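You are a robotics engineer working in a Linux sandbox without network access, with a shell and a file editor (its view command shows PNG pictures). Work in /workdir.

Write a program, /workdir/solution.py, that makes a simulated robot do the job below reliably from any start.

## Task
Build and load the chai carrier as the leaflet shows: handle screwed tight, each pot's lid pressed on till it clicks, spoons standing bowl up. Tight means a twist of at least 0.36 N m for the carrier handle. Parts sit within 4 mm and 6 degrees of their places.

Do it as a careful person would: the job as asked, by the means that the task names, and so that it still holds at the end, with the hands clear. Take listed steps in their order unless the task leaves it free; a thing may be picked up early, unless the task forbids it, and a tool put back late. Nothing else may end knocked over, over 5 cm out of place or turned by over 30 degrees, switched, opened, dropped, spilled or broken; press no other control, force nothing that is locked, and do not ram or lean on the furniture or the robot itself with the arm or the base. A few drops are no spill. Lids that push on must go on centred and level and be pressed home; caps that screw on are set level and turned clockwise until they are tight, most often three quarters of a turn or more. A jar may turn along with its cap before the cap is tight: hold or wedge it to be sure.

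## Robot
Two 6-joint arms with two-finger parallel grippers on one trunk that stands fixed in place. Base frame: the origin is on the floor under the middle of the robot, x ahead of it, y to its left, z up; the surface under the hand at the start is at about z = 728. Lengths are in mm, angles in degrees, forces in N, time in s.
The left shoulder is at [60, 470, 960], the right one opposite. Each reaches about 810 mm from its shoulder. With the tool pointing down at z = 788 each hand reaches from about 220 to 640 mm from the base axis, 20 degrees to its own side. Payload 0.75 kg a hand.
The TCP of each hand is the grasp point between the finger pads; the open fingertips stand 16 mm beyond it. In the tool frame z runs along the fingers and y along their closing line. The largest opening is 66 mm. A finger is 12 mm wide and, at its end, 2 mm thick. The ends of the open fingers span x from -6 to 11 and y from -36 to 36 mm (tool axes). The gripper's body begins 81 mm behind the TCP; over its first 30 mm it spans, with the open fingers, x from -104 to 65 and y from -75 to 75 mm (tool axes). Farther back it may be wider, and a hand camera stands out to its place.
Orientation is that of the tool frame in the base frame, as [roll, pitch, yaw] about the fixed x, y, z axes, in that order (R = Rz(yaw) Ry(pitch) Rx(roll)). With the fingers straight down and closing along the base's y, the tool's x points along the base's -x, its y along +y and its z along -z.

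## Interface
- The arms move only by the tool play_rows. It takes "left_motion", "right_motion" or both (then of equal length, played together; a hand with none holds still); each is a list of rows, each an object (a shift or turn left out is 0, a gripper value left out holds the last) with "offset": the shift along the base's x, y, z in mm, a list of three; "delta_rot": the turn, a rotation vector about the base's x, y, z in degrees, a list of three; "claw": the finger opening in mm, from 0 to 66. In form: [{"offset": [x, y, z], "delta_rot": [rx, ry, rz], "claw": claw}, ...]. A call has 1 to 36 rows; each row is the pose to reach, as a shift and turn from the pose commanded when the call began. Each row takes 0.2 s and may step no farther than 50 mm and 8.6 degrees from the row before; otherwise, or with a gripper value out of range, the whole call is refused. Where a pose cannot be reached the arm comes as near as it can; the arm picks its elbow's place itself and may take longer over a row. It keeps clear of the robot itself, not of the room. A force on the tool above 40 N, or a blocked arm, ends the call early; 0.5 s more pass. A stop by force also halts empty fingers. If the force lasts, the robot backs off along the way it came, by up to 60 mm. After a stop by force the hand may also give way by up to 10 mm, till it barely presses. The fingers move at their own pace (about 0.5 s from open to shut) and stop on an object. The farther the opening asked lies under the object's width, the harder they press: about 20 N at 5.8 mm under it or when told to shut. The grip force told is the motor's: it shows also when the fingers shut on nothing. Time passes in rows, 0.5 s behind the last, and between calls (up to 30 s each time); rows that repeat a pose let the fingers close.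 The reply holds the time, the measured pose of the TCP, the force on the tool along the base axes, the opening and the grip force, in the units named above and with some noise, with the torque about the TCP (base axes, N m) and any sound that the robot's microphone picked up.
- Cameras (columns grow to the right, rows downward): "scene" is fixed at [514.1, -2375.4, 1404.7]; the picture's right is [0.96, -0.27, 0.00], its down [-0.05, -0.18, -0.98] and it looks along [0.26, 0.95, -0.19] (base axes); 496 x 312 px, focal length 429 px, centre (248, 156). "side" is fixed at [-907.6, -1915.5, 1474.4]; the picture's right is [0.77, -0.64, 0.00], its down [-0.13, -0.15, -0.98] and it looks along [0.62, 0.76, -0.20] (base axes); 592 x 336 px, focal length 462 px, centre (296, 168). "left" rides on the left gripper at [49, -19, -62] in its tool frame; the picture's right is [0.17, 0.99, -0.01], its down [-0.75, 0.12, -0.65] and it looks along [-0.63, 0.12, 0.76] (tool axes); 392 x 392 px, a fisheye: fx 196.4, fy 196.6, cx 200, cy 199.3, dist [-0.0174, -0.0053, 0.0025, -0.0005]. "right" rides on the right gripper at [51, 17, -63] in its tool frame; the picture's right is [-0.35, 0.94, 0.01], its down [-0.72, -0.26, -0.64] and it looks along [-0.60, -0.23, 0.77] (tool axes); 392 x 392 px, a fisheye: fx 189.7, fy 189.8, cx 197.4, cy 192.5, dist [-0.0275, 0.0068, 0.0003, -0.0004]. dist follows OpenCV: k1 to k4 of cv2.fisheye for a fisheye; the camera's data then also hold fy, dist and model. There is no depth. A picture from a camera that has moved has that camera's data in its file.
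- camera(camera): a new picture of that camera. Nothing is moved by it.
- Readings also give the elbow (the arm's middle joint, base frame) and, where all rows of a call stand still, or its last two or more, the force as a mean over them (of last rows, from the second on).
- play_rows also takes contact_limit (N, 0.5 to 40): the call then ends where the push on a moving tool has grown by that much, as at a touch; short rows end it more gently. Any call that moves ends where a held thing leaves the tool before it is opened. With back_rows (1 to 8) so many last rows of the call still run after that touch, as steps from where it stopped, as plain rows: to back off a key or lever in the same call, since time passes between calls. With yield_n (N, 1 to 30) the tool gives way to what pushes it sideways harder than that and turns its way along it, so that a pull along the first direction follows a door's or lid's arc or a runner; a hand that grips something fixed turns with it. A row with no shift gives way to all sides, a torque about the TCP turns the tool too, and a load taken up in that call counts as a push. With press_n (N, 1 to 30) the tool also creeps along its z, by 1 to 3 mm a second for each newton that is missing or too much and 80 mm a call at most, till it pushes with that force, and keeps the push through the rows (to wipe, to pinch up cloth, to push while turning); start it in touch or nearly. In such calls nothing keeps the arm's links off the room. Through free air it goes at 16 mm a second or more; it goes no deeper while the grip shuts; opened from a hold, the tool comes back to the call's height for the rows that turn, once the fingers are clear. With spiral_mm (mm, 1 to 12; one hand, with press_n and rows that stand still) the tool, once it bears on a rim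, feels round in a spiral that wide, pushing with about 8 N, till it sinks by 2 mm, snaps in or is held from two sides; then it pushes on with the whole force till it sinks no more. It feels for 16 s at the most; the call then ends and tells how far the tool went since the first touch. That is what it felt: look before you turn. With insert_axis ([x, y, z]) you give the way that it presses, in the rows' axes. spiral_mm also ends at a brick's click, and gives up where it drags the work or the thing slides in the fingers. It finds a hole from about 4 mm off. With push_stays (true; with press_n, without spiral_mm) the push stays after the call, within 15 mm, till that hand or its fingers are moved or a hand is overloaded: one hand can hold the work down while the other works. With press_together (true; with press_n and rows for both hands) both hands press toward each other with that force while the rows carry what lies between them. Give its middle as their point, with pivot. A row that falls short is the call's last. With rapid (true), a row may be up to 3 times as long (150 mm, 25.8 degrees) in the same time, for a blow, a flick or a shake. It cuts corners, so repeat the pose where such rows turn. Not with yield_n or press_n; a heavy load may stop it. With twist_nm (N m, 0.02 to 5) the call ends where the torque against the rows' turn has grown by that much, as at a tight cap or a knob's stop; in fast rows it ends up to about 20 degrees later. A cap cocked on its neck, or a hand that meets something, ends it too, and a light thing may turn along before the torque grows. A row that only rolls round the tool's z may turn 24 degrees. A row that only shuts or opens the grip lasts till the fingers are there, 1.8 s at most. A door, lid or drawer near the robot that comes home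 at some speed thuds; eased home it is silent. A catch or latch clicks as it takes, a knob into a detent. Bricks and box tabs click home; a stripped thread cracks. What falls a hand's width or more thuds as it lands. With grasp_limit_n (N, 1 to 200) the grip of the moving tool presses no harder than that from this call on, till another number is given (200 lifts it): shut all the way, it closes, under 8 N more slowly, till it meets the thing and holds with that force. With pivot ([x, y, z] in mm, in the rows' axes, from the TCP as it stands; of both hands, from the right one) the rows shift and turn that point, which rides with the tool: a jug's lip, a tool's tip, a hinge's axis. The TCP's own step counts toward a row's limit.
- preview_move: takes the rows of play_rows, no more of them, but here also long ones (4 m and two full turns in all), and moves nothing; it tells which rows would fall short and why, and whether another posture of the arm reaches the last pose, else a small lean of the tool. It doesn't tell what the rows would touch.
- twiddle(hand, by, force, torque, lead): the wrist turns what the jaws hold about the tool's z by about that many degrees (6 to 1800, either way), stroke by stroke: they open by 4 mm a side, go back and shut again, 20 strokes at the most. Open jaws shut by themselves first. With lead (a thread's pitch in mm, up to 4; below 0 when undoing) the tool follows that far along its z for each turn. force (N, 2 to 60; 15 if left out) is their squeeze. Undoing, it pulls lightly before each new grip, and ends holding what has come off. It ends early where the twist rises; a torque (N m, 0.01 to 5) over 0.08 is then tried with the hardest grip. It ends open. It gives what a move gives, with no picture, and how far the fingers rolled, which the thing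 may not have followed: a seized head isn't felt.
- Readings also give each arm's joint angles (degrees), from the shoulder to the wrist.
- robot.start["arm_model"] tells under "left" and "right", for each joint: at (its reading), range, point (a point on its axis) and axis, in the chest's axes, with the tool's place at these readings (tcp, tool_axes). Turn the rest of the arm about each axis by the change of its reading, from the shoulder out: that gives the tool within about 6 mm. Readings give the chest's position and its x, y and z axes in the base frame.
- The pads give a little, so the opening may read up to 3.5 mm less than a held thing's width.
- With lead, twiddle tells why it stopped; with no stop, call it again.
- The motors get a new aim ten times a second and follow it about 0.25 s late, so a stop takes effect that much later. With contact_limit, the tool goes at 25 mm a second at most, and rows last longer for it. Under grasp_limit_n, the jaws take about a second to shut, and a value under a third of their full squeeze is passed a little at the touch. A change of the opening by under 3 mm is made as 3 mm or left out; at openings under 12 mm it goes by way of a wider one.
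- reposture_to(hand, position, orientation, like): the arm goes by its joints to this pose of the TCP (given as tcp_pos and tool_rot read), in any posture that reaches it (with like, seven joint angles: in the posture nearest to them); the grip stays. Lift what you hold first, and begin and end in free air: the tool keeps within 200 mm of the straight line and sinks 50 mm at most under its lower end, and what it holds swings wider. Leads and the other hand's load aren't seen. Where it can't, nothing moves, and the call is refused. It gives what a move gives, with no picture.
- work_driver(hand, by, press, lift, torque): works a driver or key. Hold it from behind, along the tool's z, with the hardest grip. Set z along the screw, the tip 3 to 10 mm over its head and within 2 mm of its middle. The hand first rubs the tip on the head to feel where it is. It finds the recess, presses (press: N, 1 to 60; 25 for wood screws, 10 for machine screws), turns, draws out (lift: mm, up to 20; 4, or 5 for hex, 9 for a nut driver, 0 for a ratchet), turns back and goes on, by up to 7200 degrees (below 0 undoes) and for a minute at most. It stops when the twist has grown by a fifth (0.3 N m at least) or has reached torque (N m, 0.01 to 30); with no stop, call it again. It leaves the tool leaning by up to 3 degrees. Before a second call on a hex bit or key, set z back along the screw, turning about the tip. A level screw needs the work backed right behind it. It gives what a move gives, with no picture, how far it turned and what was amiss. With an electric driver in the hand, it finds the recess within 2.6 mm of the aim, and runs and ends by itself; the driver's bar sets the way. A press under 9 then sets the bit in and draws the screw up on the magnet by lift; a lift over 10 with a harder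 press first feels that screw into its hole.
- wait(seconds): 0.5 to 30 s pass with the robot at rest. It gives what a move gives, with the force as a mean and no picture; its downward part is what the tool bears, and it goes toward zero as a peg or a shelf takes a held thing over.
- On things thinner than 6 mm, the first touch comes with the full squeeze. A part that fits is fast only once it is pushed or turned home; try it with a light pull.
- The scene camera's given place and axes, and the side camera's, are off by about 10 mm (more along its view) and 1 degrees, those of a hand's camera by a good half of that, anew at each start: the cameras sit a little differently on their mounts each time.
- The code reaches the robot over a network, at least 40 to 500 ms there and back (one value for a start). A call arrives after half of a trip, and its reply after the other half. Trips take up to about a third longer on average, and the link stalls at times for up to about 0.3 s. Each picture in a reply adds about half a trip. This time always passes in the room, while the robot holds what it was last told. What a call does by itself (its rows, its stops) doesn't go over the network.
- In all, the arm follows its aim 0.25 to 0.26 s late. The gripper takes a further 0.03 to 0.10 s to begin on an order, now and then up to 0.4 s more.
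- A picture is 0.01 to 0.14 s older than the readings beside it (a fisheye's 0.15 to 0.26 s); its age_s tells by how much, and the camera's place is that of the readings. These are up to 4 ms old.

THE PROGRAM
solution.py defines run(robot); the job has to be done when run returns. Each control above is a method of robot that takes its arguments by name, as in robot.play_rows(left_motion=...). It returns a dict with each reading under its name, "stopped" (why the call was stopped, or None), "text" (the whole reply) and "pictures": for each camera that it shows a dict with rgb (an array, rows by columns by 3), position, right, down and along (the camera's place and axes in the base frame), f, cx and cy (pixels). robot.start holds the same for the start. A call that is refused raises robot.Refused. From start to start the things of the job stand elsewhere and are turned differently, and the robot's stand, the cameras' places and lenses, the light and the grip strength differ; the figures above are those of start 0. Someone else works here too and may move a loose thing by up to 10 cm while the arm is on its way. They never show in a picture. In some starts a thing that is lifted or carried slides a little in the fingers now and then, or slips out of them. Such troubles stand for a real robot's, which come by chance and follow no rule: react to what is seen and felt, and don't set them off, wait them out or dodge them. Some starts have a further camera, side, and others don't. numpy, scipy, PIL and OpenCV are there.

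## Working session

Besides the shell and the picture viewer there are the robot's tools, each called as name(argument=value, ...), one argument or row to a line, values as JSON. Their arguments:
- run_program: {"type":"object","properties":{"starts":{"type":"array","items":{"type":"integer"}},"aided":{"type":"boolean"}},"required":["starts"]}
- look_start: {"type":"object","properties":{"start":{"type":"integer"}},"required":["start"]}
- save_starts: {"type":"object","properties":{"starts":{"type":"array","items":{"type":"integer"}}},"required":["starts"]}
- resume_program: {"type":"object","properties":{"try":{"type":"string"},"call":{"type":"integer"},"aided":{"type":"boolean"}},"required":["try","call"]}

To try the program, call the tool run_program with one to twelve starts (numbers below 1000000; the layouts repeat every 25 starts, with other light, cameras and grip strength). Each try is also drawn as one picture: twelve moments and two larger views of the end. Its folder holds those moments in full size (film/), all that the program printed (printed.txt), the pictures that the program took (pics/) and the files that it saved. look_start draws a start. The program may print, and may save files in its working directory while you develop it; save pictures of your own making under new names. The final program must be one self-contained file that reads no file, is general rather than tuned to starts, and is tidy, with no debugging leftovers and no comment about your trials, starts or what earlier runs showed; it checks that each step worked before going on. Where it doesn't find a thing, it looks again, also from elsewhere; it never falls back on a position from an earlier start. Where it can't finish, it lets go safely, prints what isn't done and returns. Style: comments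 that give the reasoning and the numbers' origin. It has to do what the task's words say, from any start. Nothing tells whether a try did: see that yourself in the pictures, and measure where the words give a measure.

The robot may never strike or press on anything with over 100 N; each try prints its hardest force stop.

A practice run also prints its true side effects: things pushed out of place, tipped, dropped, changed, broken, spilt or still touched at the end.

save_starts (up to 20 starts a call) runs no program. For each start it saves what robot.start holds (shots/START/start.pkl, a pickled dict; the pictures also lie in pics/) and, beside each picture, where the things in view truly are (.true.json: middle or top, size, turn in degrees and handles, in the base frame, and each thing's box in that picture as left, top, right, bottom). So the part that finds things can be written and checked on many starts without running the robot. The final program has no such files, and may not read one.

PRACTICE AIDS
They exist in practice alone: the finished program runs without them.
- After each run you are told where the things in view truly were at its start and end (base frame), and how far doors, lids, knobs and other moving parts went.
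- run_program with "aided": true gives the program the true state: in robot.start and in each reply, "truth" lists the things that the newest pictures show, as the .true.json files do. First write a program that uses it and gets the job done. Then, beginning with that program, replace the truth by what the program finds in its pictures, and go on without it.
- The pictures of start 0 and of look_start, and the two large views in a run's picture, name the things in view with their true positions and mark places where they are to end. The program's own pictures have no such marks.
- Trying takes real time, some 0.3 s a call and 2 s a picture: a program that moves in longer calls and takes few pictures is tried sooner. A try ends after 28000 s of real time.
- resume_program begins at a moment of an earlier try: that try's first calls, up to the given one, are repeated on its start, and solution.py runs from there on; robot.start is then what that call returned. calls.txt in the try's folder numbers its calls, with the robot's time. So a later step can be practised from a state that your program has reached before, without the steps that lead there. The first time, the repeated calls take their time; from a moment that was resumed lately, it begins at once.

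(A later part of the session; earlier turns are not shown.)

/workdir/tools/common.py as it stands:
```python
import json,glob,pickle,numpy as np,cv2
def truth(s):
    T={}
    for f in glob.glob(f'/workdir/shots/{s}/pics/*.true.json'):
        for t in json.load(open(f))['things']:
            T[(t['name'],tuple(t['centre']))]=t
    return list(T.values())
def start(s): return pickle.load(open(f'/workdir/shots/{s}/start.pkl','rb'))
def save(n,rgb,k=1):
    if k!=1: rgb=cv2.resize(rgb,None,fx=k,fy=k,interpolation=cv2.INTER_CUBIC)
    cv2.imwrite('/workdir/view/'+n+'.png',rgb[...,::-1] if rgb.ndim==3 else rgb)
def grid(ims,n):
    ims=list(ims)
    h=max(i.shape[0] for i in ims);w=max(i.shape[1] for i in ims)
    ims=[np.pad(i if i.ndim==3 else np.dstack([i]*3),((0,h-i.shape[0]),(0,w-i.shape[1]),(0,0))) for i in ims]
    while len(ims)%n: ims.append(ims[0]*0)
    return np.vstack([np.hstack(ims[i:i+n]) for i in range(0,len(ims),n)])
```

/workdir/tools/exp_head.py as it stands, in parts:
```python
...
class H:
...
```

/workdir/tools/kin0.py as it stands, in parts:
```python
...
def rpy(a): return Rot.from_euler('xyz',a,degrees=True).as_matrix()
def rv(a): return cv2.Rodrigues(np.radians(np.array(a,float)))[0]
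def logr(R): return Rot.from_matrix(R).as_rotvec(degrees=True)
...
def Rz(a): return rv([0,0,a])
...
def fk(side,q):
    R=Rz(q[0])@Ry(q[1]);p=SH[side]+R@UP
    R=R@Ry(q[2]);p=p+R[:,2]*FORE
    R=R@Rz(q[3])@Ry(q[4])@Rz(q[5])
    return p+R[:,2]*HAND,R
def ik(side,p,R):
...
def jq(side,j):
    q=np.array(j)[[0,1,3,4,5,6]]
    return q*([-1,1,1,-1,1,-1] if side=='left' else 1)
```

```bash
cd /workdir/tools; cat > an1.py <<'E'
from common import *
from kin0 import *
np.set_printoptions(precision=2,suppress=True,linewidth=220)
def jac(side,q):
    p,R=fk(side,q);J=[]
    for i in range(6):
        p2,R2=fk(side,q+np.eye(6)[i]*.01);J.append(np.r_[(p2-p)/1000,np.radians(logr(R2@R.T))]/np.radians(.01))
    return np.array(J).T
if __name__=='__main__':
 for s in (0,25,50):
  st,LOG=pickle.load(open(f'../runs/005_start{s}/log.pkl','rb'))
  for side in('left','right'):
    E=[];T=[];D=[];Q=[];prev=None
    for l in LOG:
        if l[0]!='pic' and l[1]==side:
            r=l[4];q=ik(side,np.array(r[side+'_tcp_pos']),rpy(r[side+'_tool_rot']));qc=ik(side,l[2],l[3])
            tau=jac(side,q).T@np.r_[r[side+'_wrist_force'],r[side+'_torque']]
            if prev is not None:E.append(q-qc);T.append(tau);D.append(qc-prev);Q.append(q)
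            prev=qc
    E,T,D,Q=map(np.array,(E,T,D,Q))
    if s==0 and side=='left':
        for i in list(range(0,14))+list(range(28,40))+list(range(52,64)):print(D[i].round(1),E[i],T[i])
    print(s,side)
    for j in range(6):
        A=np.c_[T[:,j],np.ones(len(T))];c=np.linalg.lstsq(A,E[:,j],rcond=None)[0]
        m=abs(D[:,j])>3
        B=np.c_[np.sign(D[m,j]),np.ones(m.sum())];b=np.linalg.lstsq(B,E[m,j],rcond=None)[0]
        print('  ',j,'deg/Nm,off',c,'res %.2f'%np.std(E[:,j]-A@c),' lag,off',b,'res %.2f'%np.std(E[m,j]-B@b),'fric %.2f'%np.median(abs(T[m,j])))
E
python3 an1.py
```

```text
[-34.2  24.9 -30.9  -0.    6.  -34.2] [ 0.16 -0.02  1.09  0.04 -0.29  0.26] [0.44 1.34 4.5  0.16 2.47 0.04]
[  5.7 -15.6  22.3  -6.9 -29.4  22. ] [-0.29  2.07 -0.13  0.32  0.48 -0.6 ] [-0.26  0.14 -3.99 -0.21 -2.42  0.03]
[-12.7  39.8 -44.2  10.4  21.8  22.2] [ 0.2   0.07  1.37 -0.25 -0.6  -0.41] [ 0.49  1.93  5.25 -0.08  3.57 -0.06]
[  8.2 -51.5  67.8 -37.5 -40.8 -48.6] [-0.13  1.75 -0.04  0.08  0.09  0.03] [ 0.38  0.55 -2.75 -0.41 -1.68 -0.04]
[-15.9  53.  -72.5  36.8  43.5 -80.4] [ 0.09  0.19  1.14 -0.06 -0.27 -0.01] [0.65 1.72 5.01 0.04 3.71 0.03]
[  2.6  -0.4  13.8  -1.4 -17.3 166.5] [-0.19  0.86 -0.07  0.14  0.41 -0.13] [-0.54 -1.26 -1.54 -0.07 -0.64  0.02]
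[  9.7 -22.4  14.8  -0.9  16.8 -13.8] [-0.22  2.25  0.12  0.1  -0.35  0.13] [-0.46 -0.01 -4.41 -0.21 -3.53 -0.  ]
[  1.9 -18.7  34.8 -33.3 -31.9 -67.4] [ 0.24  1.82 -0.11  0.41  0.51 -0.11] [ 1.04  0.24 -3.35 -0.24 -1.92  0.05]
[ -9.3  23.7 -50.9  33.6  35.7 -20.1] [ 0.1   0.19  0.97 -0.02 -0.37  0.03] [0.4  1.66 5.06 0.07 3.23 0.02]
[ 13.4  -6.4  11.8 -14.1 -12.7 168.3] [-0.25  1.1   0.85  0.41 -0.17 -0.56] [-0.39  2.27  3.54  0.31  1.5   0.01]
[ -17.5   17.7    1.    13.2   -2.9 -144.1] [ 0.29  0.18  0.96 -0.13 -0.37  0.28] [0.18 1.32 4.82 0.19 2.86 0.08]
[ -7.8  -7.6 -13.5   4.7   1.2 -50.9] [ 0.17  2.41  1.23 -0.25 -0.28  0.44] [ 0.25  3.43  2.33 -0.04  0.4   0.  ]
[ 17.6   2.8   0.9  -5.9  -4.7 167.6] [-0.22  0.3   0.71  0.19  0.22 -0.37] [-0.56  1.55  5.04 -0.11  3.25  0.01]
[-13.2 -15.2  43.1  16.4 -23.8   4.4] [-0.06  2.28 -0.2   0.24  0.31 -0.49] [-0.06  0.44 -3.6   0.21 -2.02 -0.03]
[ 0.4  0.5 -0.8  0.   0.2  0.4] [-0.19  1.64  0.97  0.05 -0.35  0.12] [-0.12  1.56  1.01  0.02 -0.02 -0.  ]
[ 0.4  0.5 -0.8  0.   0.2  0.4] [-0.16  1.14  0.93  0.02 -0.44  0.14] [-0.46  1.8   3.11 -0.18  1.2  -0.07]
[ 0.4  0.5 -0.8  0.   0.3  0.4] [-0.09  0.57  1.01 -0.03 -0.45  0.22] [-0.32  1.5   3.78 -0.08  1.88  0.02]
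[ 0.4  0.6 -0.8  0.   0.3  0.4] [-0.36  0.22  0.81  0.04 -0.11 -0.46] [-0.4   1.3   4.83 -0.23  2.81 -0.01]
[ 0.4  0.6 -0.8  0.   0.3  0.4] [-0.23  0.21  0.75 -0.02 -0.11 -0.43] [ 0.    1.69  4.84 -0.15  2.67 -0.07]
[ 0.4  0.6 -0.9  0.   0.3  0.4] [-0.28  0.25  0.73 -0.02 -0.12 -0.47] [-0.3   1.48  4.66 -0.2   2.69 -0.02]
[-0.4 -0.6  0.9 -0.  -0.3 -0.4] [ 0.09  0.88 -0.18 -0.02  0.15 -0.11] [ 0.11 -0.42 -0.1  -0.01  0.18  0.04]
[-0.4 -0.6  0.8 -0.  -0.3 -0.4] [ 0.17  1.52 -0.37  0.04  0.34 -0.02] [ 0.28 -1.52 -3.23  0.08 -1.51  0.02]
[-0.4 -0.6  0.8 -0.  -0.3 -0.4] [ 0.22  2.02 -0.26  0.01  0.29  0.04] [ 0.23 -0.81 -4.13  0.07 -2.56  0.02]
[-0.4 -0.5  0.8 -0.  -0.3 -0.4] [ 0.2   2.52 -0.28 -0.02  0.38  0.03] [ 0.1  -0.67 -4.72 -0.02 -3.04  0.02]
[-0.4 -0.5  0.8 -0.  -0.2 -0.4] [ 0.19  2.45 -0.21  0.03  0.31  0.01] [-0.01 -0.71 -4.66 -0.08 -2.99  0.01]
[-0.4 -0.5  0.8 -0.  -0.2 -0.4] [ 0.21  2.46 -0.21  0.02  0.3   0.03] [ 0.38 -0.15 -4.39  0.1  -3.1   0.01]
[ 0.  -0.1 -0.6 -0.   0.7  0. ] [ 0.    0.28  0.74  0.02 -0.09 -0.1 ] [0.46 1.33 4.14 0.14 2.22 0.  ]
[ 0.  -0.1 -0.7 -0.   0.7  0. ] [ 0.04  0.33  0.76  0.02 -0.16 -0.16] [ 0.15  1.33  4.38  0.    2.41 -0.01]
[ 0.  -0.1 -0.7 -0.   0.7  0. ] [ 0.04  0.43  0.66  0.02 -0.17 -0.15] [ 0.09  1.55  4.49 -0.01  2.39  0.03]
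[ 0.  -0.1 -0.7 -0.   0.7 -0. ] [ 0.06  0.44  0.78  0.02 -0.16 -0.13] [0.43 1.35 4.21 0.11 2.28 0.  ]
[ 0.  -0.  -0.7 -0.   0.7  0. ] [ 0.09  0.5   0.63 -0.05 -0.14 -0.1 ] [ 0.21  1.32  4.17  0.04  2.3  -0.02]
[ 0.  -0.  -0.7 -0.   0.7  0. ] [ 0.1   0.54  0.88  0.01 -0.21 -0.1 ] [-0.36  1.59  3.9  -0.23  1.91  0.01]
[ 0.   0.   0.7  0.  -0.7  0. ] [ 0.08  0.5   0.13  0.02  0.3  -0.12] [ 0.31 -0.84 -0.06  0.09  0.63  0.05]
[ 0.   0.   0.7  0.  -0.7  0. ] [ 0.05  0.47 -0.37  0.05  0.4  -0.15] [ 0.01 -2.   -2.33 -0.04 -0.48  0.01]
[ 0.   0.1  0.7  0.  -0.7  0. ] [ 0.1   0.43 -0.09 -0.04  0.36 -0.1 ] [ 0.44 -1.82 -2.13  0.15 -0.42  0.  ]
[ 0.   0.1  0.7  0.  -0.7 -0. ] [ 0.07  0.35 -0.09  0.05  0.23 -0.03] [ 0.35 -1.93 -2.11  0.15 -0.37  0.02]
[ 0.   0.1  0.7  0.  -0.7  0. ] [ 0.04  0.27 -0.12  0.05  0.35 -0.06] [ 0.13 -1.41 -1.74 -0.02 -0.35 -0.03]
[ 0.   0.1  0.6  0.  -0.7  0. ] [ 0.02  0.19 -0.15  0.05  0.32 -0.09] [ 0.32 -1.46 -1.59  0.08 -0.22  0.01]
0 left
   0 deg/Nm,off [ 0.32 -0.03] res 0.13  lag,off [-0.15 -0.04] res 0.12 fric 0.37
   1 deg/Nm,off [-0.18  1.19] res 0.89  lag,off [-0.93  1.02] res 0.30 fric 1.02
   2 deg/Nm,off [0.13 0.34] res 0.21  lag,off [-0.52  0.55] res 0.24 fric 3.93
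   3 deg/Nm,off [-0.09  0.03] res 0.16  lag,off [-0.14  0.06] res 0.21 fric 0.14
   4 deg/Nm,off [-0.09  0.04] res 0.21  lag,off [-0.26 -0.07] res 0.19 fric 2.39
   5 deg/Nm,off [ 4.25 -0.12] res 0.26  lag,off [-0.3  -0.04] res 0.23 fric 0.03
0 right
   0 deg/Nm,off [0.23 0.  ] res 0.15  lag,off [-0.17  0.02] res 0.11 fric 0.43
   1 deg/Nm,off [-0.26  1.59] res 0.78  lag,off [-0.82  1.11] res 0.24 fric 1.32
   2 deg/Nm,off [0.12 0.33] res 0.19  lag,off [-0.46  0.38] res 0.25 fric 4.23
   3 deg/Nm,off [ 0.12 -0.09] res 0.13  lag,off [-0.12 -0.05] res 0.17 fric 0.10
   4 deg/Nm,off [-0.06 -0.01] res 0.22  lag,off [-0.19 -0.05] res 0.19 fric 2.66
   5 deg/Nm,off [2.24 0.04] res 0.20  lag,off [-0.21 -0.02] res 0.14 fric 0.03
25 left
   0 deg/Nm,off [ 0.24 -0.02] res 0.17  lag,off [-0.13 -0.06] res 0.15 fric 0.24
   1 deg/Nm,off [-0.16  1.19] res 0.91  lag,off [-0.91  1.03] res 0.40 fric 0.95
   2 deg/Nm,off [0.13 0.32] res 0.22  lag,off [-0.5   0.49] res 0.31 fric 4.07
   3 deg/Nm,off [0.01 0.15] res 0.17  lag,off [-0.11  0.09] res 0.23 fric 0.11
   4 deg/Nm,off [-0.07  0.06] res 0.19  lag,off [-0.17 -0.04] res 0.17 fric 2.48
   5 deg/Nm,off [ 4.07 -0.04] res 0.23  lag,off [-0.23  0.01] res 0.26 fric 0.03
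25 right
   0 deg/Nm,off [ 0.26 -0.01] res 0.16  lag,off [-0.17  0.03] res 0.15 fric 0.40
   1 deg/Nm,off [-0.28  1.52] res 0.76  lag,off [-0.83  1.06] res 0.24 fric 0.83
   2 deg/Nm,off [0.12 0.47] res 0.21  lag,off [-0.46  0.49] res 0.27 fric 4.33
   3 deg/Nm,off [-0.1  -0.09] res 0.18  lag,off [-0.18 -0.13] res 0.21 fric 0.18
   4 deg/Nm,off [-0.06 -0.14] res 0.25  lag,off [-0.18 -0.13] res 0.19 fric 2.57
   5 deg/Nm,off [ 1.25 -0.05] res 0.24  lag,off [-0.25 -0.  ] res 0.20 fric 0.04
50 left
   0 deg/Nm,off [0.29 0.01] res 0.19  lag,off [-0.17 -0.03] res 0.16 fric 0.39
   1 deg/Nm,off [-0.11  1.08] res 0.92  lag,off [-0.89  1.07] res 0.37 fric 1.10
   2 deg/Nm,off [0.13 0.47] res 0.26  lag,off [-0.39  0.5 ] res 0.37 fric 4.03
   3 deg/Nm,off [0.03 0.04] res 0.14  lag,off [-0.07  0.02] res 0.21 fric 0.14
   4 deg/Nm,off [-0.07 -0.06] res 0.25  lag,off [-0.2  -0.08] res 0.25 fric 2.38
   5 deg/Nm,off [ 4.27 -0.02] res 0.25  lag,off [-0.3   0.03] res 0.24 fric 0.04
50 right
   0 deg/Nm,off [0.27 0.03] res 0.16  lag,off [-0.15  0.03] res 0.14 fric 0.40
   1 deg/Nm,off [-0.28  1.56] res 0.79  lag,off [-0.81  1.01] res 0.28 fric 1.01
   2 deg/Nm,off [0.13 0.45] res 0.22  lag,off [-0.53  0.52] res 0.31 fric 4.14
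   3 deg/Nm,off [ 0.24 -0.1 ] res 0.16  lag,off [-0.14 -0.03] res 0.21 fric 0.12
   4 deg/Nm,off [-0.08 -0.13] res 0.25  lag,off [-0.23 -0.12] res 0.24 fric 2.49
   5 deg/Nm,off [1.39 0.07] res 0.29  lag,off [-0.28 -0.02] res 0.24 fric 0.04
```

```bash
cd /workdir/tools; cat > cam0.py <<'E'
from common import *
from kin0 import *
np.set_printoptions(precision=2,suppress=True,linewidth=220)
class Cam:
    def __init__(s,c):
        s.rgb=c['rgb'];s.p=np.array(c['position']);U,_,V=np.linalg.svd(np.c_[c['right'],c['down'],c['along']]);s.R=U@V
        s.f=np.array([c['f'],c['fy']]);s.c=np.array([c['cx'],c['cy']]);s.k=c['dist']
    def px(s,X):
        r=np.hypot(X[...,0],X[...,1])+1e-9;t=np.arctan2(r,X[...,2]);t2=np.minimum(t*t,2.4);k=s.k
        d=t*(1+t2*(k[0]+t2*(k[1]+t2*(k[2]+t2*k[3]))))
        return X[...,:2]*(d/r)[...,None]*s.f+s.c-.5
    def proj(s,P,p=None,R=None): return s.px((P-(s.p if p is None else p))@(s.R if R is None else R))
def samp(im,uv): return cv2.remap(im,uv[...,0].astype('f4'),uv[...,1].astype('f4'),cv2.INTER_CUBIC)
def pics(run,side):
    st,LOG=pickle.load(open(f'/workdir/runs/{run}/log.pkl','rb'))
    out=[]
    for i,l in enumerate(LOG):
        if l[0]=='pic' and l[1]==side:
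            c=Cam(l[4]['pictures'][side]);c.r=l[3];c.cmd=LOG[i-1][2:4];out.append(c)
    return out
def draw(im,uv,col,k):
    for u in uv: cv2.circle(im,tuple(np.int32(((u+.5)*k-.5)*8)),6,col,-1,cv2.LINE_AA,3)
E
python3 -c "
from cam0 import *
ims=[]
for run,z in(('005_start0',747),('005_start25',741)):
 for side in('left','right'):
  for c in pics(run,side)[:4]:
    g=np.stack(np.meshgrid(np.arange(210,-210,-1.),np.arange(130,-130,-1.)),-1)
    P=np.dstack([g[...,1],g[...,0],0*g[...,0]])@Rz(2).T+[339,1,z]
    im=samp(c.rgb,c.proj(P));cv2.rectangle(im,(210-162,130-74),(210+162,130+74),(0,255,0));ims.append(im)
save('a',grid(ims,4))
"
```

```text
(no output)
```

View /workdir/view/a.png

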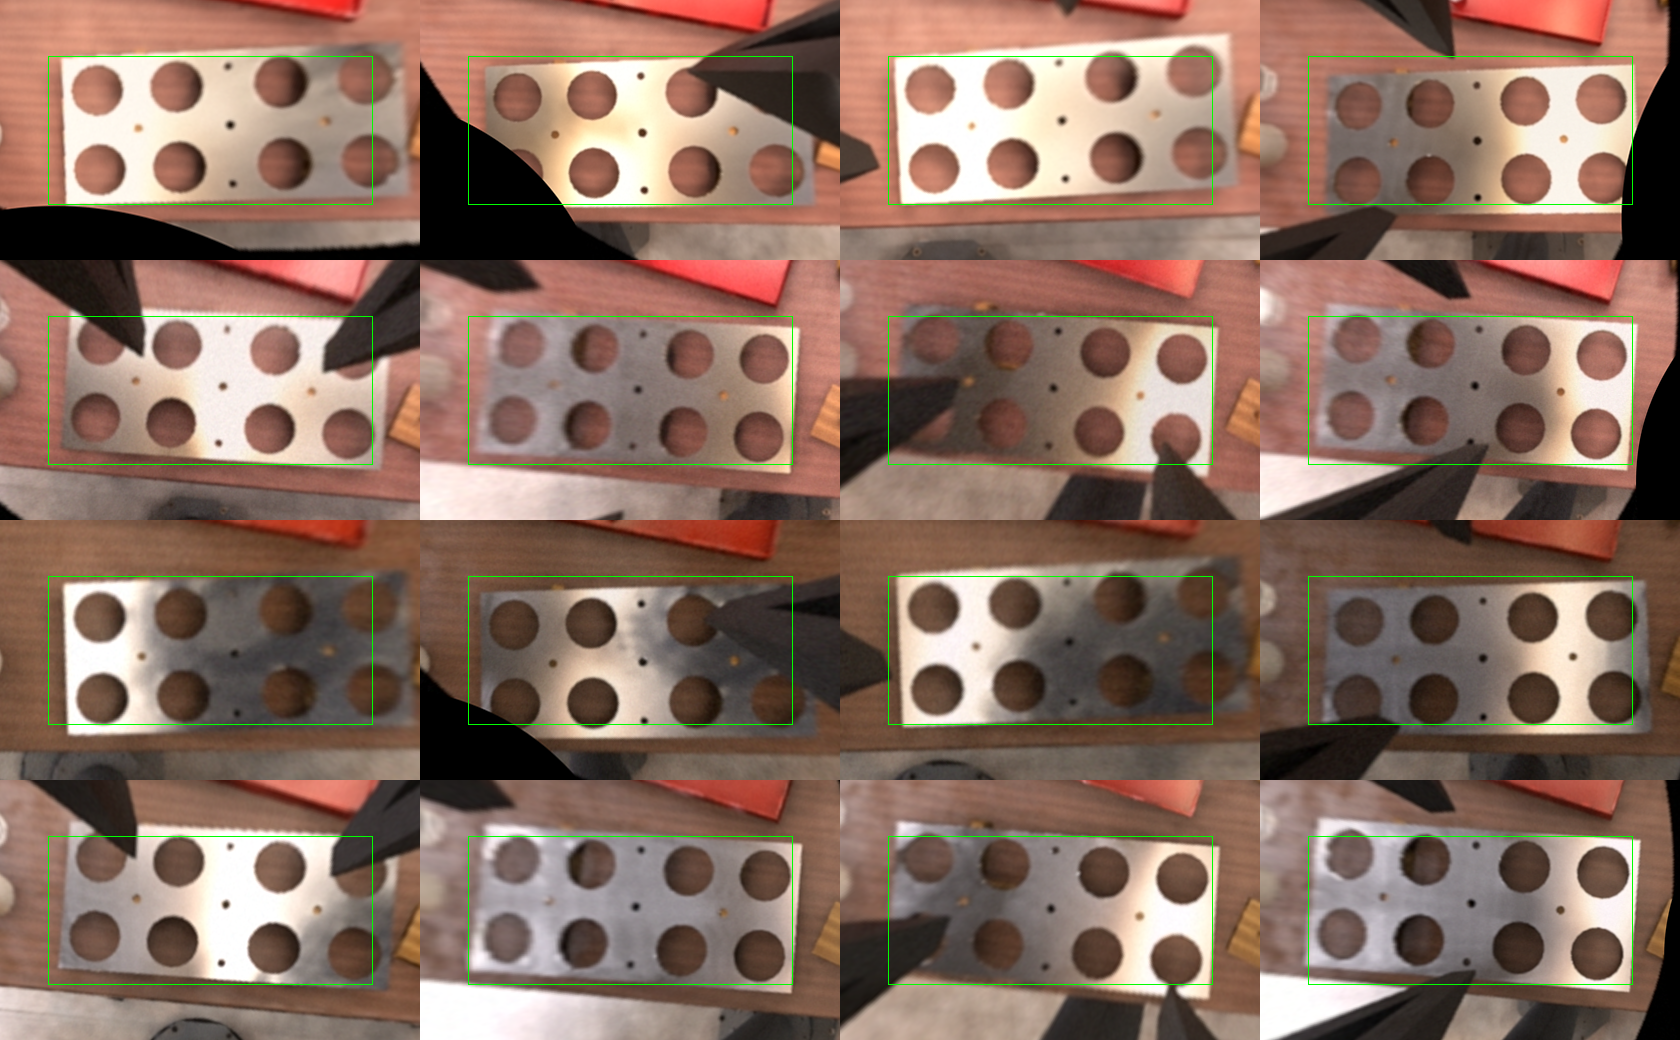

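```bash
cd /workdir/tools; cat > an2.py <<'E'
from cam0 import *
from scipy.optimize import least_squares
def circ(c,r,n):
    a=np.arange(n)*2*np.pi/n;u=np.c_[np.cos(a),np.sin(a),0*a];return c+r*u,np.c_[-u[:,1],u[:,0],0*a]
def line(a,b,n):
    a=np.array(a,float);b=np.array(b,float);t=(np.arange(n)+.5)/n;return a+(b-a)*t[:,None],np.tile((b-a)/np.linalg.norm(b-a),(n,1))
G0=np.array([50,128,39,24.5,24.5,162,74,89,57,4.5,4,3.5])
def plate(g):
    C=[circ([sx*x,sy*g[2],0],r,24) for x,r in((g[0],g[3]),(g[1],g[4])) for sx in(1,-1) for sy in(1,-1)]
    a,b=g[5:7];C+=[line([a,b,0],[a,-b,0],16),line([-a,b,0],[-a,-b,0],16),line([a,b,0],[-a,b,0],32),line([a,-b,0],[-a,-b,0],32)]
    C+=[circ([0,0,0],g[9],8)]+[circ([s*g[7],0,0],g[10],8) for s in(1,-1)]+[circ([0,s*g[8],0],g[11],8) for s in(1,-1)]
    return np.vstack([c[0] for c in C]),np.vstack([c[1] for c in C])
def edges(c,P,T,p,R,rng):
    u=c.proj(P,p,R);t=c.proj(P+T*.1,p,R)-u;t/=np.linalg.norm(t,axis=1)[:,None];n=np.c_[-t[:,1],t[:,0]]
    s=np.arange(-rng-1,rng+1.01,.25);uv=u[:,None]+n[:,None]*s[:,None]
    im=cv2.GaussianBlur(c.rgb.astype('f4'),(0,0),.6)
    I=sum(samp(im,uv+t[:,None]*k) for k in(-1,0,1))/3
    g=np.linalg.norm(I[:,4:]-I[:,:-4],axis=2);s=s[2:-2]
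    i=g[:,1:-1].argmax(1)+1;k=np.arange(len(i));a,b,d=g[k,i-1],g[k,i],g[k,i+1]
    off=s[i]+.25*np.clip(.5*(a-d)/(a-2*b+d-1e-6),-1,1)
    ok=(b>8)&(b>=a)&(b>=d)&(samp(c.mask,uv).min(1)>.9)
    return u+n*off[:,None],n,ok
if __name__=='__main__':
  out={}
  for run,z in(('005_start0',747.3),('005_start25',741),('005_start50',739.3)):
    for side in('left','right'):
      C=pics(run,side);mx=np.percentile([c.rgb.max(2) for c in C],85,axis=0);mask=cv2.erode((mx>85).astype('f4'),np.ones((5,5)))
      for c in C:
        c.mask=mask
        P,T=plate(G0);W=Rz(92);o=np.array([339,1,z]);P=P@W.T+o;T=T@W.T
        im=cv2.GaussianBlur(np.log(c.rgb.astype('f4')+20),(0,0),2);gx=cv2.Sobel(im,-1,1,0)*mask[...,None];gy=cv2.Sobel(im,-1,0,1)*mask[...,None]
        def score(x):
            R=rv(x[:3])@c.R;p=c.p+x[3:]
            u=c.proj(P,p,R);t=c.proj(P+T*.1,p,R)-u;t/=np.linalg.norm(t,axis=1)[:,None]
            a=samp(gx,u[None])[0];b=samp(gy,u[None])[0];gn=((-a*t[:,1:]+b*t[:,:1])**2).sum(1);gt=((a*t[:,:1]+b*t[:,1:])**2).sum(1)
            return ((gn-gt)/(gn+gt+.1)).sum()
        X=[np.array([a,b,d,0,0,h]) for a in np.arange(-6,6.1,1.2) for b in np.arange(-3,7,1.2) for d in(-2.5,0,2.5) for h in(-6,)]
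        x=max(X,key=score)
        for rng in(6,5,4,3,2,2):
            e,n,ok=edges(c,P,T,c.p+x[3:],rv(x[:3])@c.R,rng)
            f=lambda x:((c.proj(P,c.p+x[3:],rv(x[:3])@c.R)-e)*n).sum(1)[ok]
            x=least_squares(f,x,loss='cauchy',f_scale=rng/4).x
        c.x=x;c.e=(e,n,ok);c.o=o;c.res=np.median(abs(f(x)))
        if run=='005_start0' and side=='left':print(jq(side,c.r[side+'_joint angles']).round(),x,ok.sum(),round(c.res,2))
      out[run,side]=C
      print(run,side,np.array([c.res for c in C]))
  pickle.dump(out,open('/workdir/view/cal.pkl','wb'))
E
time python3 an2.py
```

```text
[-42.   1. 104.  -7.  54. -26.] [ 2.56 -0.55 -1.89 -1.72  3.24  1.07] 320 0.27
[-54.  39.  62.   3.  75.  -4.] [ 2.89 -1.5  -1.27 -2.37  1.94  5.6 ] 241 0.33
[-47. -11. 128. -34.  35. -52.] [ 1.93  0.06 -2.96  0.71  4.7   0.96] 323 0.21
[ -62.   41.   57.    3.   78. -132.] [ 2.85 -2.24 -1.04 -0.34 -6.34  3.  ] 295 0.36
[-60.  41.  69.   2.  61.  34.] [ 2.74 -1.63 -1.73  0.58  4.87  6.52] 226 0.4
[-50.  20.  84.   0.  78.  20.] [ 2.63 -1.33 -1.57  1.25  4.33  5.72] 224 0.25
[-48.   1. 119. -32.  46. -47.] [ 2.16 -0.07 -2.91  1.11  4.73  2.72] 296 0.23
[-57.  23.  69.   1.  81. -67.] [ 2.67 -1.13 -0.97  1.36 -2.11  3.2 ] 326 0.24
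[-44.  17.  81. -13.  69. 100.] [ 2.93 -1.97 -1.34 -0.19  6.29  5.52] 320 0.24
[-61.  34.  82.  -0.  66. -43.] [ 2.49 -1.46 -2.05 -1.49  1.77  4.73] 225 0.43
[-69.  29.  68.   4.  67. -94.] [ 2.28 -1.26 -1.2   1.21 -1.17  3.34] 286 0.23
[-52.  29.  69.  -1.  63.  73.] [ 2.82 -2.05 -1.23 -1.45  5.87  7.15] 279 0.36
[-65.  16. 111.  15.  39.  78.] [ 2.45 -1.4  -2.47  6.28  2.66  9.55] 278 0.35
[-50. -15. 130.  -3.  31.  29.] [ 2.31 -0.76 -2.33  1.56  9.12 -0.04] 277 0.2
[-54.  22.  85. -10.  61. -81.] [ 2.5  -1.11 -1.9  -1.06 -0.64  2.44] 324 0.31
[-45.  17.  79.  -1.  84. -14.] [ 2.64 -0.92 -1.2   0.01  2.    3.8 ] 302 0.23
[-44.  27.  74.  -4.  74.  54.] [ 3.16 -1.93 -1.33 -2.47  4.    8.63] 253 0.27
[-37.  -4. 110. -16.  56.  89.] [ 2.7  -0.84 -1.87  2.45  7.66  1.4 ] 317 0.21
[-66.  23.  78.   7.  70. -99.] [ 2.4  -1.25 -1.29  2.33 -3.09  4.73] 328 0.24
[-45.  -1. 123. -49.  31. 113.] [ 2.19 -0.49 -3.09  1.53  8.22 -1.53] 280 0.27
[ -58.   13.   89.    1.   74. -100.] [ 2.4  -0.67 -1.51  6.28 -2.25  4.79] 269 0.29
[-57.   3. 104.  -2.  66. -44.] [ 2.41 -0.96 -1.82  3.18  3.23  4.02] 281 0.23
[-52.  10. 107. -10.  38.  63.] [ 2.53 -1.05 -2.3   1.64  8.01  3.26] 308 0.29
[-54.  29.  71.   2.  69. -56.] [ 2.64 -1.57 -1.37 -3.81 -0.77  2.54] 298 0.34
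[-48.  16.  97.  -5.  47. 130.] [ 3.18 -1.81 -1.97  0.91 -0.15  7.8 ] 255 0.3
[-51.  27.  66.   2.  80.  92.] [ 2.77 -2.69 -0.83 -2.74  4.11  9.55] 304 0.27
005_start0 left [0.27 0.33 0.21 0.36 0.4  0.25 0.23 0.24 0.24 0.43 0.23 0.36 0.35 0.2  0.31 0.23 0.27 0.21 0.24 0.27 0.29 0.23 0.29 0.34 0.3  0.27]
005_start0 right [0.25 0.29 0.34 0.4  0.36 0.21 0.29 0.28 0.37 0.4  0.39 0.28 0.19 0.29 0.32 0.24 0.24 0.3  0.33 0.43 0.25 0.28 0.29 0.26 0.3  0.34]
005_start25 left [0.27 0.33 0.23 0.33 0.42 0.24 0.29 0.28 0.23 0.35 0.23 0.28 0.35 0.24 0.3  0.22 0.25 0.21 0.27 0.25 0.29 0.24 0.26 0.32 0.33 0.25]
005_start25 right [0.27 0.25 0.28 0.33 0.25 0.23 0.27 0.26 0.32 0.32 0.33 0.27 0.2  0.23 0.25 0.24 0.24 0.26 0.31 0.36 0.25 0.26 0.26 0.23 0.23 0.32]
005_start50 left [0.27 0.43 0.25 0.39 0.44 0.27 0.25 0.27 0.27 0.42 0.25 0.3  0.35 0.27 0.31 0.26 0.28 0.25 0.25 0.3  0.29 0.24 0.34 0.35 0.34 0.29]
005_start50 right [0.28 0.26 0.33 0.29 0.3  0.22 0.31 0.27 0.36 0.3  0.38 0.25 0.2  0.26 0.28 0.26 0.21 0.26 0.33 0.43 0.26 0.28 0.25 0.23 0.26 0.33]
real	0m13.037s
user	0m12.668s
sys	0m0.399s
```

```bash
cd /workdir/tools; cat > an3.py <<'E'
from an2 import *
from scipy.sparse import lil_matrix
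out=pickle.load(open('/workdir/view/cal.pkl','rb'))
W=Rz(92)
for key,C in out.items():
    g=G0.copy();intr=np.zeros(3)
    for c in C:c.f0=c.f.copy();c.c0=c.c.copy()
    for it in range(4):
        def res(c,x,y):
            gg=y[:12].copy();gg[5]=gg[6]+88;c.f=c.f0*(1+y[12]/100);c.c=c.c0+y[13:15]
            P,T=plate(gg);e,n,ok=c.e
            return ((c.proj(P@W.T+c.o,c.p+x[3:],rv(x[:3])@c.R)-e)*n).sum(1)[ok]
        y=np.r_[g,intr];N=15+6*len(C);H=np.eye(N)*1e-6;b=np.zeros(N);rr=[]
        for i,c in enumerate(C):
            g[5]=g[6]+88;P,T=plate(g);res(c,c.x,y);c.e=edges(c,P@W.T+c.o,T@W.T,c.p+c.x[3:],rv(c.x[:3])@c.R,2)
            z=np.r_[y,c.x];r=res(c,z[15:],z[:15]);J=np.array([(res(c,(z+d)[15:],(z+d)[:15])-r)/1e-3 for d in np.eye(21)*1e-3]).T
            w=1/(1+(r/.5)**2);ix=np.r_[:15,15+6*i:21+6*i];H[np.ix_(ix,ix)]+=J.T@(J*w[:,None]);b[ix]+=J.T@(w*r);rr.append(np.median(abs(r)))
        d=-np.linalg.solve(H,b);g+=d[:12];intr+=d[12:15]
        for i,c in enumerate(C):c.x=c.x+d[15+6*i:21+6*i];ix=slice(15+6*i,21+6*i);c.H=H[ix,ix]
    print(key,g,intr,np.mean(rr).round(2))
pickle.dump(out,open('/workdir/view/cal2.pkl','wb'))
E
time python3 an3.py
```

```text
('005_start0', 'left') [ 50.02 128.22  40.1   25.38  25.5  162.52  74.52  89.15  58.13   3.63   3.66   3.13] [0.19 1.67 2.04] 0.12
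('005_start0', 'right') [ 49.98 127.99  39.99  25.33  25.36 162.3   74.31  89.02  57.99   3.49   3.71   3.16] [0.35 0.82 2.25] 0.16
('005_start25', 'left') [ 50.02 128.14  40.06  25.21  25.31 162.58  74.58  89.02  58.07   3.5    3.48   3.09] [-0.11  0.82  1.61] 0.15
('005_start25', 'right') [ 49.95 127.94  39.97  25.31  25.35 162.28  74.29  89.03  57.96   3.56   3.73   3.15] [0.2  1.04 1.76] 0.13
('005_start50', 'left') [ 50.06 128.16  40.07  25.69  25.72 162.3   74.3   89.16  58.09   4.01   3.93   3.5 ] [0.14 1.02 2.  ] 0.09
('005_start50', 'right') [ 49.98 128.    40.01  25.47  25.51 162.26  74.26  89.11  57.94   3.73   3.92   3.29] [0.23 1.15 1.78] 0.11
real	0m9.222s
user	0m8.570s
sys	0m0.707s
```

```bash
cd /workdir/tools; python3 - <<'E'
s=open('an2.py').read()
s=s.replace("line([-a,b,0],[-a,-b,0],16),line([a,b,0],[-a,b,0],32)","line([-a,-b,0],[-a,b,0],16),line([-a,b,0],[a,b,0],32)").replace("G0=np.array([50,128,39,24.5,24.5,162,74,89,57,4.5,4,3.5])","G0=np.array([50,128,40,25.6,25.6,162,74,89,58,4,4,3.5])")
open('an2.py','w').write(s)
s=open('an3.py').read()
s=s.replace("            z=np.r_[y,c.x]","            N3=np.cross([0,0,1],T@W.T);v=c.p-(P@W.T+c.o);c.e=(c.e[0],c.e[1],c.e[2]&((N3*v).sum(1)<.05*v[:,2]))\n            z=np.r_[y,c.x]")
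open('an3b.py','w').write(s.replace('cal2','cal2b'))
s=open('an3.py').read()
s=s.replace("plate(gg)","sil(c,gg)").replace("plate(g)","sil(c,g)").replace("W=Rz(92)","""W=Rz(92)
def sil(c,g):
    P,T=plate(g);N3=np.cross([0,0,1],T@W.T);v=c.p-(plate0@W.T+c.o);P[:,2]-=3*((N3*v).sum(1)>0);return P,T
plate0=plate(G0)[0]""")
open('an3c.py','w').write(s.replace('cal2','cal2c'))
E
python3 an3b.py; python3 an3c.py; python3 -c "
from cam0 import *
C=pics('005_start50','left');save('a',np.hstack([C[1].rgb[20:150,100:250],C[0].rgb[20:150,100:250]]).repeat(6,0).repeat(6,1))"
```

```text
('005_start0', 'left') [ 50.04 128.16  40.07  25.48  25.54 162.52  74.52  89.07  58.08   3.72   3.51   3.12] [-0.1   1.67  1.42] 0.1
('005_start0', 'right') [ 50.   127.92  39.96  25.45  25.39 162.26  74.26  89.13  57.93   3.58   3.6    3.17] [-0.02  0.81  1.39] 0.13
('005_start25', 'left') [ 50.07 128.17  40.07  25.3   25.38 162.65  74.65  89.11  58.1    3.54   3.41   3.09] [-0.27  0.84  1.15] 0.13
('005_start25', 'right') [ 49.98 127.9   39.94  25.38  25.39 162.22  74.22  89.06  57.92   3.62   3.51   3.17] [0.02 0.86 1.44] 0.11
('005_start50', 'left') [ 50.08 128.19  40.06  25.74  25.76 162.32  74.32  89.14  58.06   4.04   3.83   3.49] [0.07 1.09 1.72] 0.08
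('005_start50', 'right') [ 50.02 128.01  40.    25.55  25.56 162.22  74.23  89.2   57.92   3.79   3.69   3.32] [0.13 1.2  1.53] 0.1
('005_start0', 'left') [ 50.08 128.36  40.19  25.86  25.96 162.23  74.24  89.2   58.21   4.08   3.95   3.57] [-0.14  1.5   1.49] 0.18
('005_start0', 'right') [ 49.99 128.13  40.08  25.88  25.85 162.01  74.01  89.11  58.07   4.06   3.97   3.62] [0.1  1.32 1.37] 0.2
('005_start25', 'left') [ 50.05 128.26  40.14  25.67  25.75 162.27  74.26  89.05  58.13   3.95   3.78   3.5 ] [-0.43  0.7   1.01] 0.2
('005_start25', 'right') [ 49.98 128.13  40.07  25.87  25.86 162.01  74.01  89.14  58.03   4.13   4.08   3.64] [-0.13  1.37  0.88] 0.19
('005_start50', 'left') [ 50.13 128.38  40.18  26.17  26.19 162.05  74.05  89.26  58.21   4.44   4.22   3.94] [-0.22  0.92  1.2 ] 0.16
('005_start50', 'right') [ 50.06 128.25  40.14  26.02  26.02 162.06  74.06  89.28  58.1    4.27   4.23   3.76] [-0.15  1.8   0.71] 0.18
```

View /workdir/view/a.png

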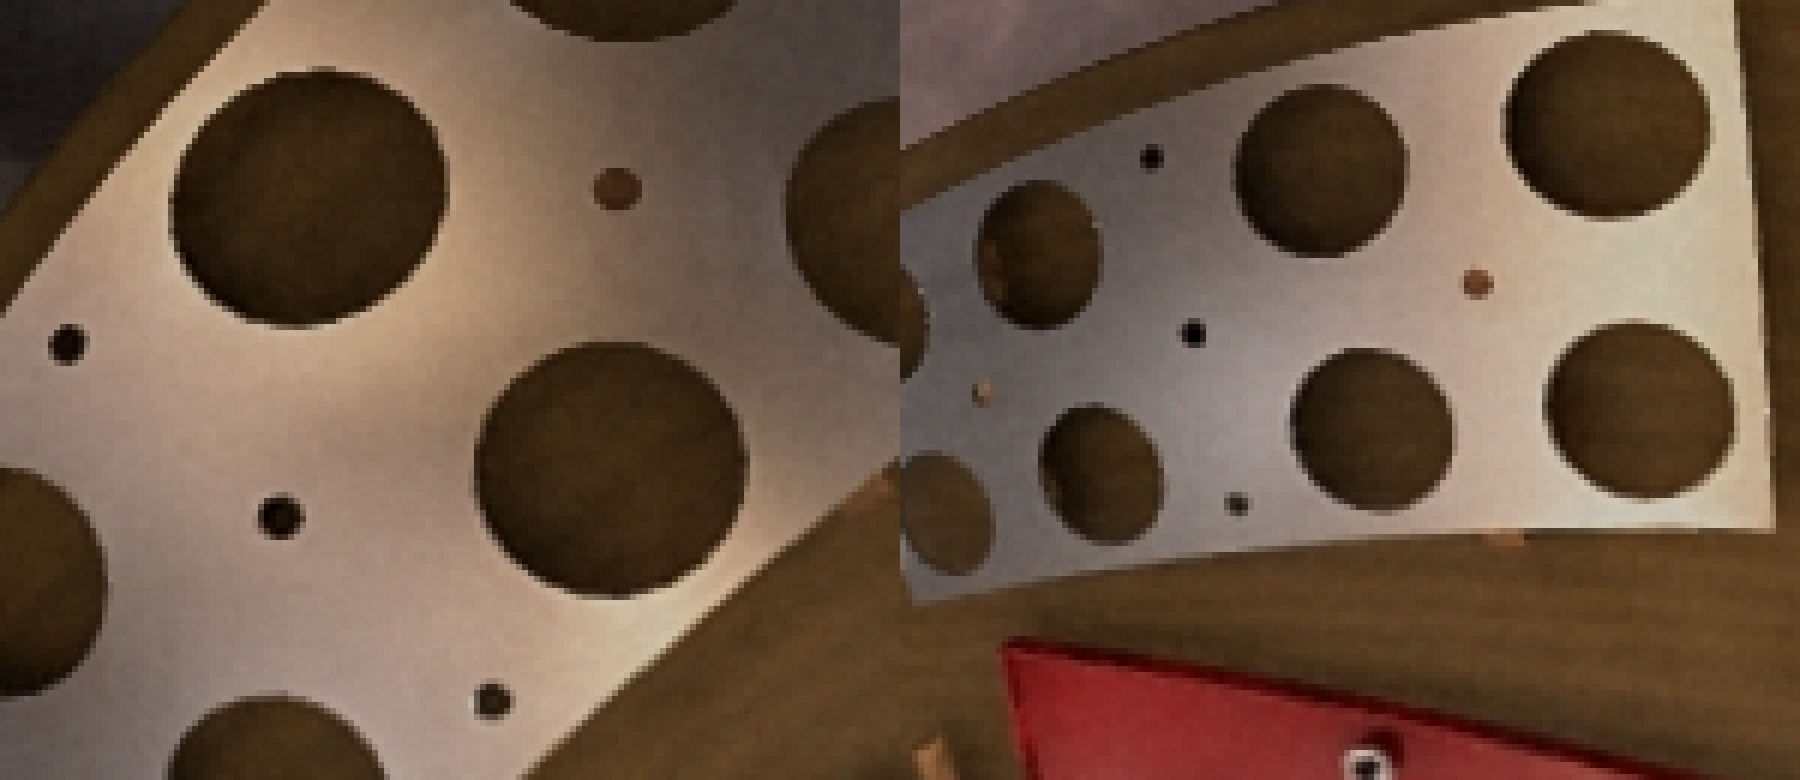

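```bash
cd /workdir/tools; cat > an4.py <<'E'
from an2 import *
out=pickle.load(open('/workdir/view/cal2.pkl','rb'))
for key in list(out)[4:]:
    C=out[key];side=key[1];print(key)
    for c in C:
        p=np.array(c.r[side+'_tcp_pos']);R=rpy(c.r[side+'_tool_rot']);q=ik(side,p,R)
        dp=c.x[3:]+rv(c.x[:3])@(p-c.p)-(p-c.p);A=Rz(q[0])
        print(q.round(),'rot',A.T@c.x[:3],'tcp',A.T@dp, 'he',R.T@(c.p-p))
E
python3 an4.py
```

```text
('005_start50', 'left')
[-42.   1. 104.  -6.  54. -26.] rot [ 3.22  1.5  -1.68] tcp [ 5.82 10.68 -7.8 ] he [ 53.1  -11.09 -63.29]
[-55.  39.  62.   3.  75.  -4.] rot [ 3.35  1.35 -1.31] tcp [ 6.57 10.32 -6.24] he [ 52.78 -11.27 -63.09]
[-46. -11. 128. -34.  35. -51.] rot [ 2.72  1.54 -2.92] tcp [ -1.     5.18 -14.59] he [ 53.31 -11.09 -63.41]
[ -62.   40.   57.    3.   77. -133.] rot [ 2.94  1.62 -1.27] tcp [-7.95  5.18 -7.88] he [ 53.4  -11.34 -63.21]
[-60.  41.  70.   2.  61.  34.] rot [ 3.31  1.08 -1.77] tcp [ 7.8  4.4 -7.4] he [ 53.56 -10.51 -63.34]
[-50.  20.  84.   0.  77.  20.] rot [ 3.48  1.   -1.48] tcp [ 7.7   8.66 -6.8 ] he [ 53.2  -11.1  -63.21]
[-48.   0. 119. -33.  46. -47.] rot [ 2.69  1.57 -2.87] tcp [ -3.28   7.04 -14.43] he [ 53.28 -11.05 -63.28]
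[-57.  22.  69.   0.  82. -67.] rot [ 3.17  1.64 -0.95] tcp [-1.94 12.99 -7.31] he [ 53.   -11.08 -63.44]
[-44.  17.  81. -13.  69. 101.] rot [ 2.96  0.79 -1.43] tcp [ 5.67 -4.84 -7.43] he [ 53.32 -11.1  -63.59]
[-61.  34.  81.  -0.  66. -43.] rot [ 3.17  1.5  -2.14] tcp [-0.81 13.45 -7.4 ] he [ 53.11 -11.04 -63.28]
[-69.  29.  67.   4.  67. -94.] rot [ 2.97  1.84 -1.17] tcp [-4.21 10.34 -9.5 ] he [ 53.3  -10.59 -63.75]
[-52.  29.  69.  -1.  63.  73.] rot [ 3.17  0.92 -1.25] tcp [ 9.15 -2.04 -5.82] he [ 53.42 -11.   -63.05]
[-65.  16. 111.  15.  39.  78.] rot [ 2.52  0.92 -2.49] tcp [ 6.71  0.01 -6.9 ] he [ 52.86 -11.   -63.38]
[-50. -15. 130.  -3.  31.  29.] rot [ 3.16  0.98 -2.04] tcp [ 9.94  3.87 -4.07] he [ 52.9  -11.08 -63.32]
[-54.  23.  85. -10.  61. -81.] rot [ 2.96  1.6  -1.97] tcp [ -4.79   9.2  -11.19] he [ 52.98 -10.65 -63.31]
[-45.  17.  79.  -1.  83. -14.] rot [ 3.32  1.44 -1.2 ] tcp [ 6.53 12.41 -6.73] he [ 53.33 -10.43 -63.49]
[-44.  28.  73.  -4.  75.  54.] rot [ 3.3   0.9  -1.41] tcp [ 9.18  1.74 -7.02] he [ 53.46 -10.88 -63.23]
[-37.  -4. 110. -16.  56.  89.] rot [ 2.89  0.73 -1.87] tcp [ 7.46 -2.82 -6.55] he [ 53.33 -11.19 -63.23]
[-66.  23.  78.   7.  70. -99.] rot [ 2.97  1.68 -1.3 ] tcp [-5.52 11.96 -6.76] he [ 53.51 -10.93 -63.4 ]
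[-45.  -1. 123. -50.  31. 113.] rot [ 2.04  0.62 -2.81] tcp [ 5.52 -8.48 -4.8 ] he [ 53.54 -11.25 -63.41]
[ -58.   13.   89.    1.   74. -100.] rot [ 2.95  1.61 -1.47] tcp [-6.44 11.63 -7.02] he [ 53.42 -11.13 -63.39]
[-58.   3. 104.  -1.  66. -44.] rot [ 3.34  1.47 -1.71] tcp [ 0.72 14.6  -7.5 ] he [ 53.37 -10.84 -63.18]
[-52.  10. 107. -10.  38.  63.] rot [ 2.8   0.95 -2.21] tcp [ 8.81 -0.75 -5.88] he [ 53.27 -11.16 -63.25]
[-54.  29.  71.   2.  69. -56.] rot [ 3.32  1.55 -1.31] tcp [ 0.55 11.96 -7.07] he [ 53.13 -11.02 -63.4 ]
[-48.  16.  97.  -6.  47. 131.] rot [ 2.66  1.04 -2.24] tcp [ 2.76 -6.85 -8.18] he [ 53.28 -10.71 -63.11]
[-51.  27.  66.   2.  80.  92.] rot [ 3.18  0.79 -1.14] tcp [ 7.42 -2.29 -6.66] he [ 53.38 -11.21 -63.25]
('005_start50', 'right')
[65. 34. 68.  0. 74. 66.] rot [ 0.01 -1.57  4.06] tcp [ 5.72  4.68 10.58] he [ 54.22  15.34 -64.31]
[ 48.  10. 105.  13.  54. -66.] rot [-0.39 -2.14  3.68] tcp [-3.87  4.15 10.91] he [ 54.37  15.5  -64.36]
[  47.   31.   66.    2.   80. -116.] rot [ 0.52 -1.14  4.14] tcp [-3.64  2.29  9.96] he [ 54.45  15.6  -64.41]
[ 56.  31.  85.  -1.  61. -40.] rot [ 0.4  -1.39  4.11] tcp [-1.06  7.59 10.13] he [ 54.16  15.38 -64.25]
[  56.    5.  106.   15.   49. -125.] rot [-1.32 -1.91  3.41] tcp [-5.35  1.59 10.23] he [ 54.25  15.61 -63.78]
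[ 56.  -5. 122.  13.  37.  -5.] rot [-1.52 -2.33  3.26] tcp [-2.59  4.82 12.62] he [ 54.65  15.14 -64.4 ]
[ 65.   8. 108. -11.  36. -45.] rot [-1.26 -0.66  3.84] tcp [-4.74  8.34  9.42] he [ 54.28  15.31 -64.39]
[57. 10. 98. -0. 71. 45.] rot [ 0.39 -1.75  4.05] tcp [ 4.47  5.95 10.18] he [ 54.49  15.72 -64.21]
[ 53.  36.  72.   0.  72. -81.] rot [ 0.76 -1.19  4.09] tcp [-2.21  5.13  9.83] he [ 54.27  15.35 -64.44]
[ 59.  16. 106.  -4.  25. -73.] rot [-1.81 -0.88  3.46] tcp [-6.93  5.27  8.95] he [ 54.22  15.29 -64.25]
[  31.   19.   84.   29.   55. -146.] rot [-1.67 -2.76  2.61] tcp [-8.88 -4.59  7.73] he [ 54.55  15.38 -64.27]
[ 53.   5. 126.   8.  24. -86.] rot [-1.46 -1.42  3.51] tcp [-6.21  4.25 10.05] he [ 54.54  15.83 -64.33]
[ 69. -17. 132. -37.  44.   8.] rot [-0.47  0.74  4.28] tcp [-2.44 13.54  8.03] he [ 54.18  15.47 -64.46]
[53. 11. 93.  1. 75. 31.] rot [ 0.4  -1.84  4.1 ] tcp [ 3.48  6.49 10.26] he [ 54.48  15.61 -64.17]
[  54.   30.   65.    5.   75. -113.] rot [-0.26 -1.52  3.99] tcp [-4.54  2.36 10.22] he [ 54.42  15.06 -64.27]
[ 60.  11.  96.  -1.  69. -11.] rot [ 0.62 -1.49  4.15] tcp [ 1.41  8.05 10.77] he [ 53.78  15.55 -64.19]
[64. 15. 81. -9. 75.  5.] rot [ 0.24 -0.95  4.42] tcp [ 1.52  9.31 10.35] he [ 54.44  15.43 -64.18]
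[ 40.   7. 114.  21.  43. -69.] rot [-0.89 -2.32  3.3 ] tcp [-5.32  1.83 10.87] he [ 54.37  15.39 -63.98]
[52. 33. 76.  0. 75. 77.] rot [ 0.53 -1.69  4.02] tcp [4.82 3.12 9.54] he [ 54.58  15.65 -64.29]
[ 53.  36.  75.   5.  50. -88.] rot [-0.95 -1.35  3.83] tcp [-5.52  3.74  9.84] he [ 54.33  15.09 -64.42]
[63. 25. 74.  7. 71. 43.] rot [-0.63 -2.7   3.79] tcp [ 5.83  4.17 12.35] he [ 55.25  14.86 -64.49]
[  55.    4.  116.   -5.   34. -107.] rot [-1.54 -0.73  3.72] tcp [-7.2   4.9   9.59] he [ 54.59  15.2  -64.19]
[48. 38. 49. -0. 93. 29.] rot [ 0.44 -1.74  4.21] tcp [ 2.9   5.99 10.62] he [ 54.21  15.08 -64.38]
[  45.   -0.  116.   24.   49. -124.] rot [-1.17 -2.34  3.19] tcp [-6.14 -0.9   9.8 ] he [ 54.31  15.24 -64.17]
[64. 33. 79.  1. 73. 87.] rot [ 0.49 -1.74  4.06] tcp [6.52 3.32 8.82] he [ 54.51  15.42 -64.11]
[ 52.  29.  74.   5.  71. -87.] rot [ 0.3  -1.43  4.  ] tcp [-3.27  3.74 10.07] he [ 54.39  15.01 -64.35]
```

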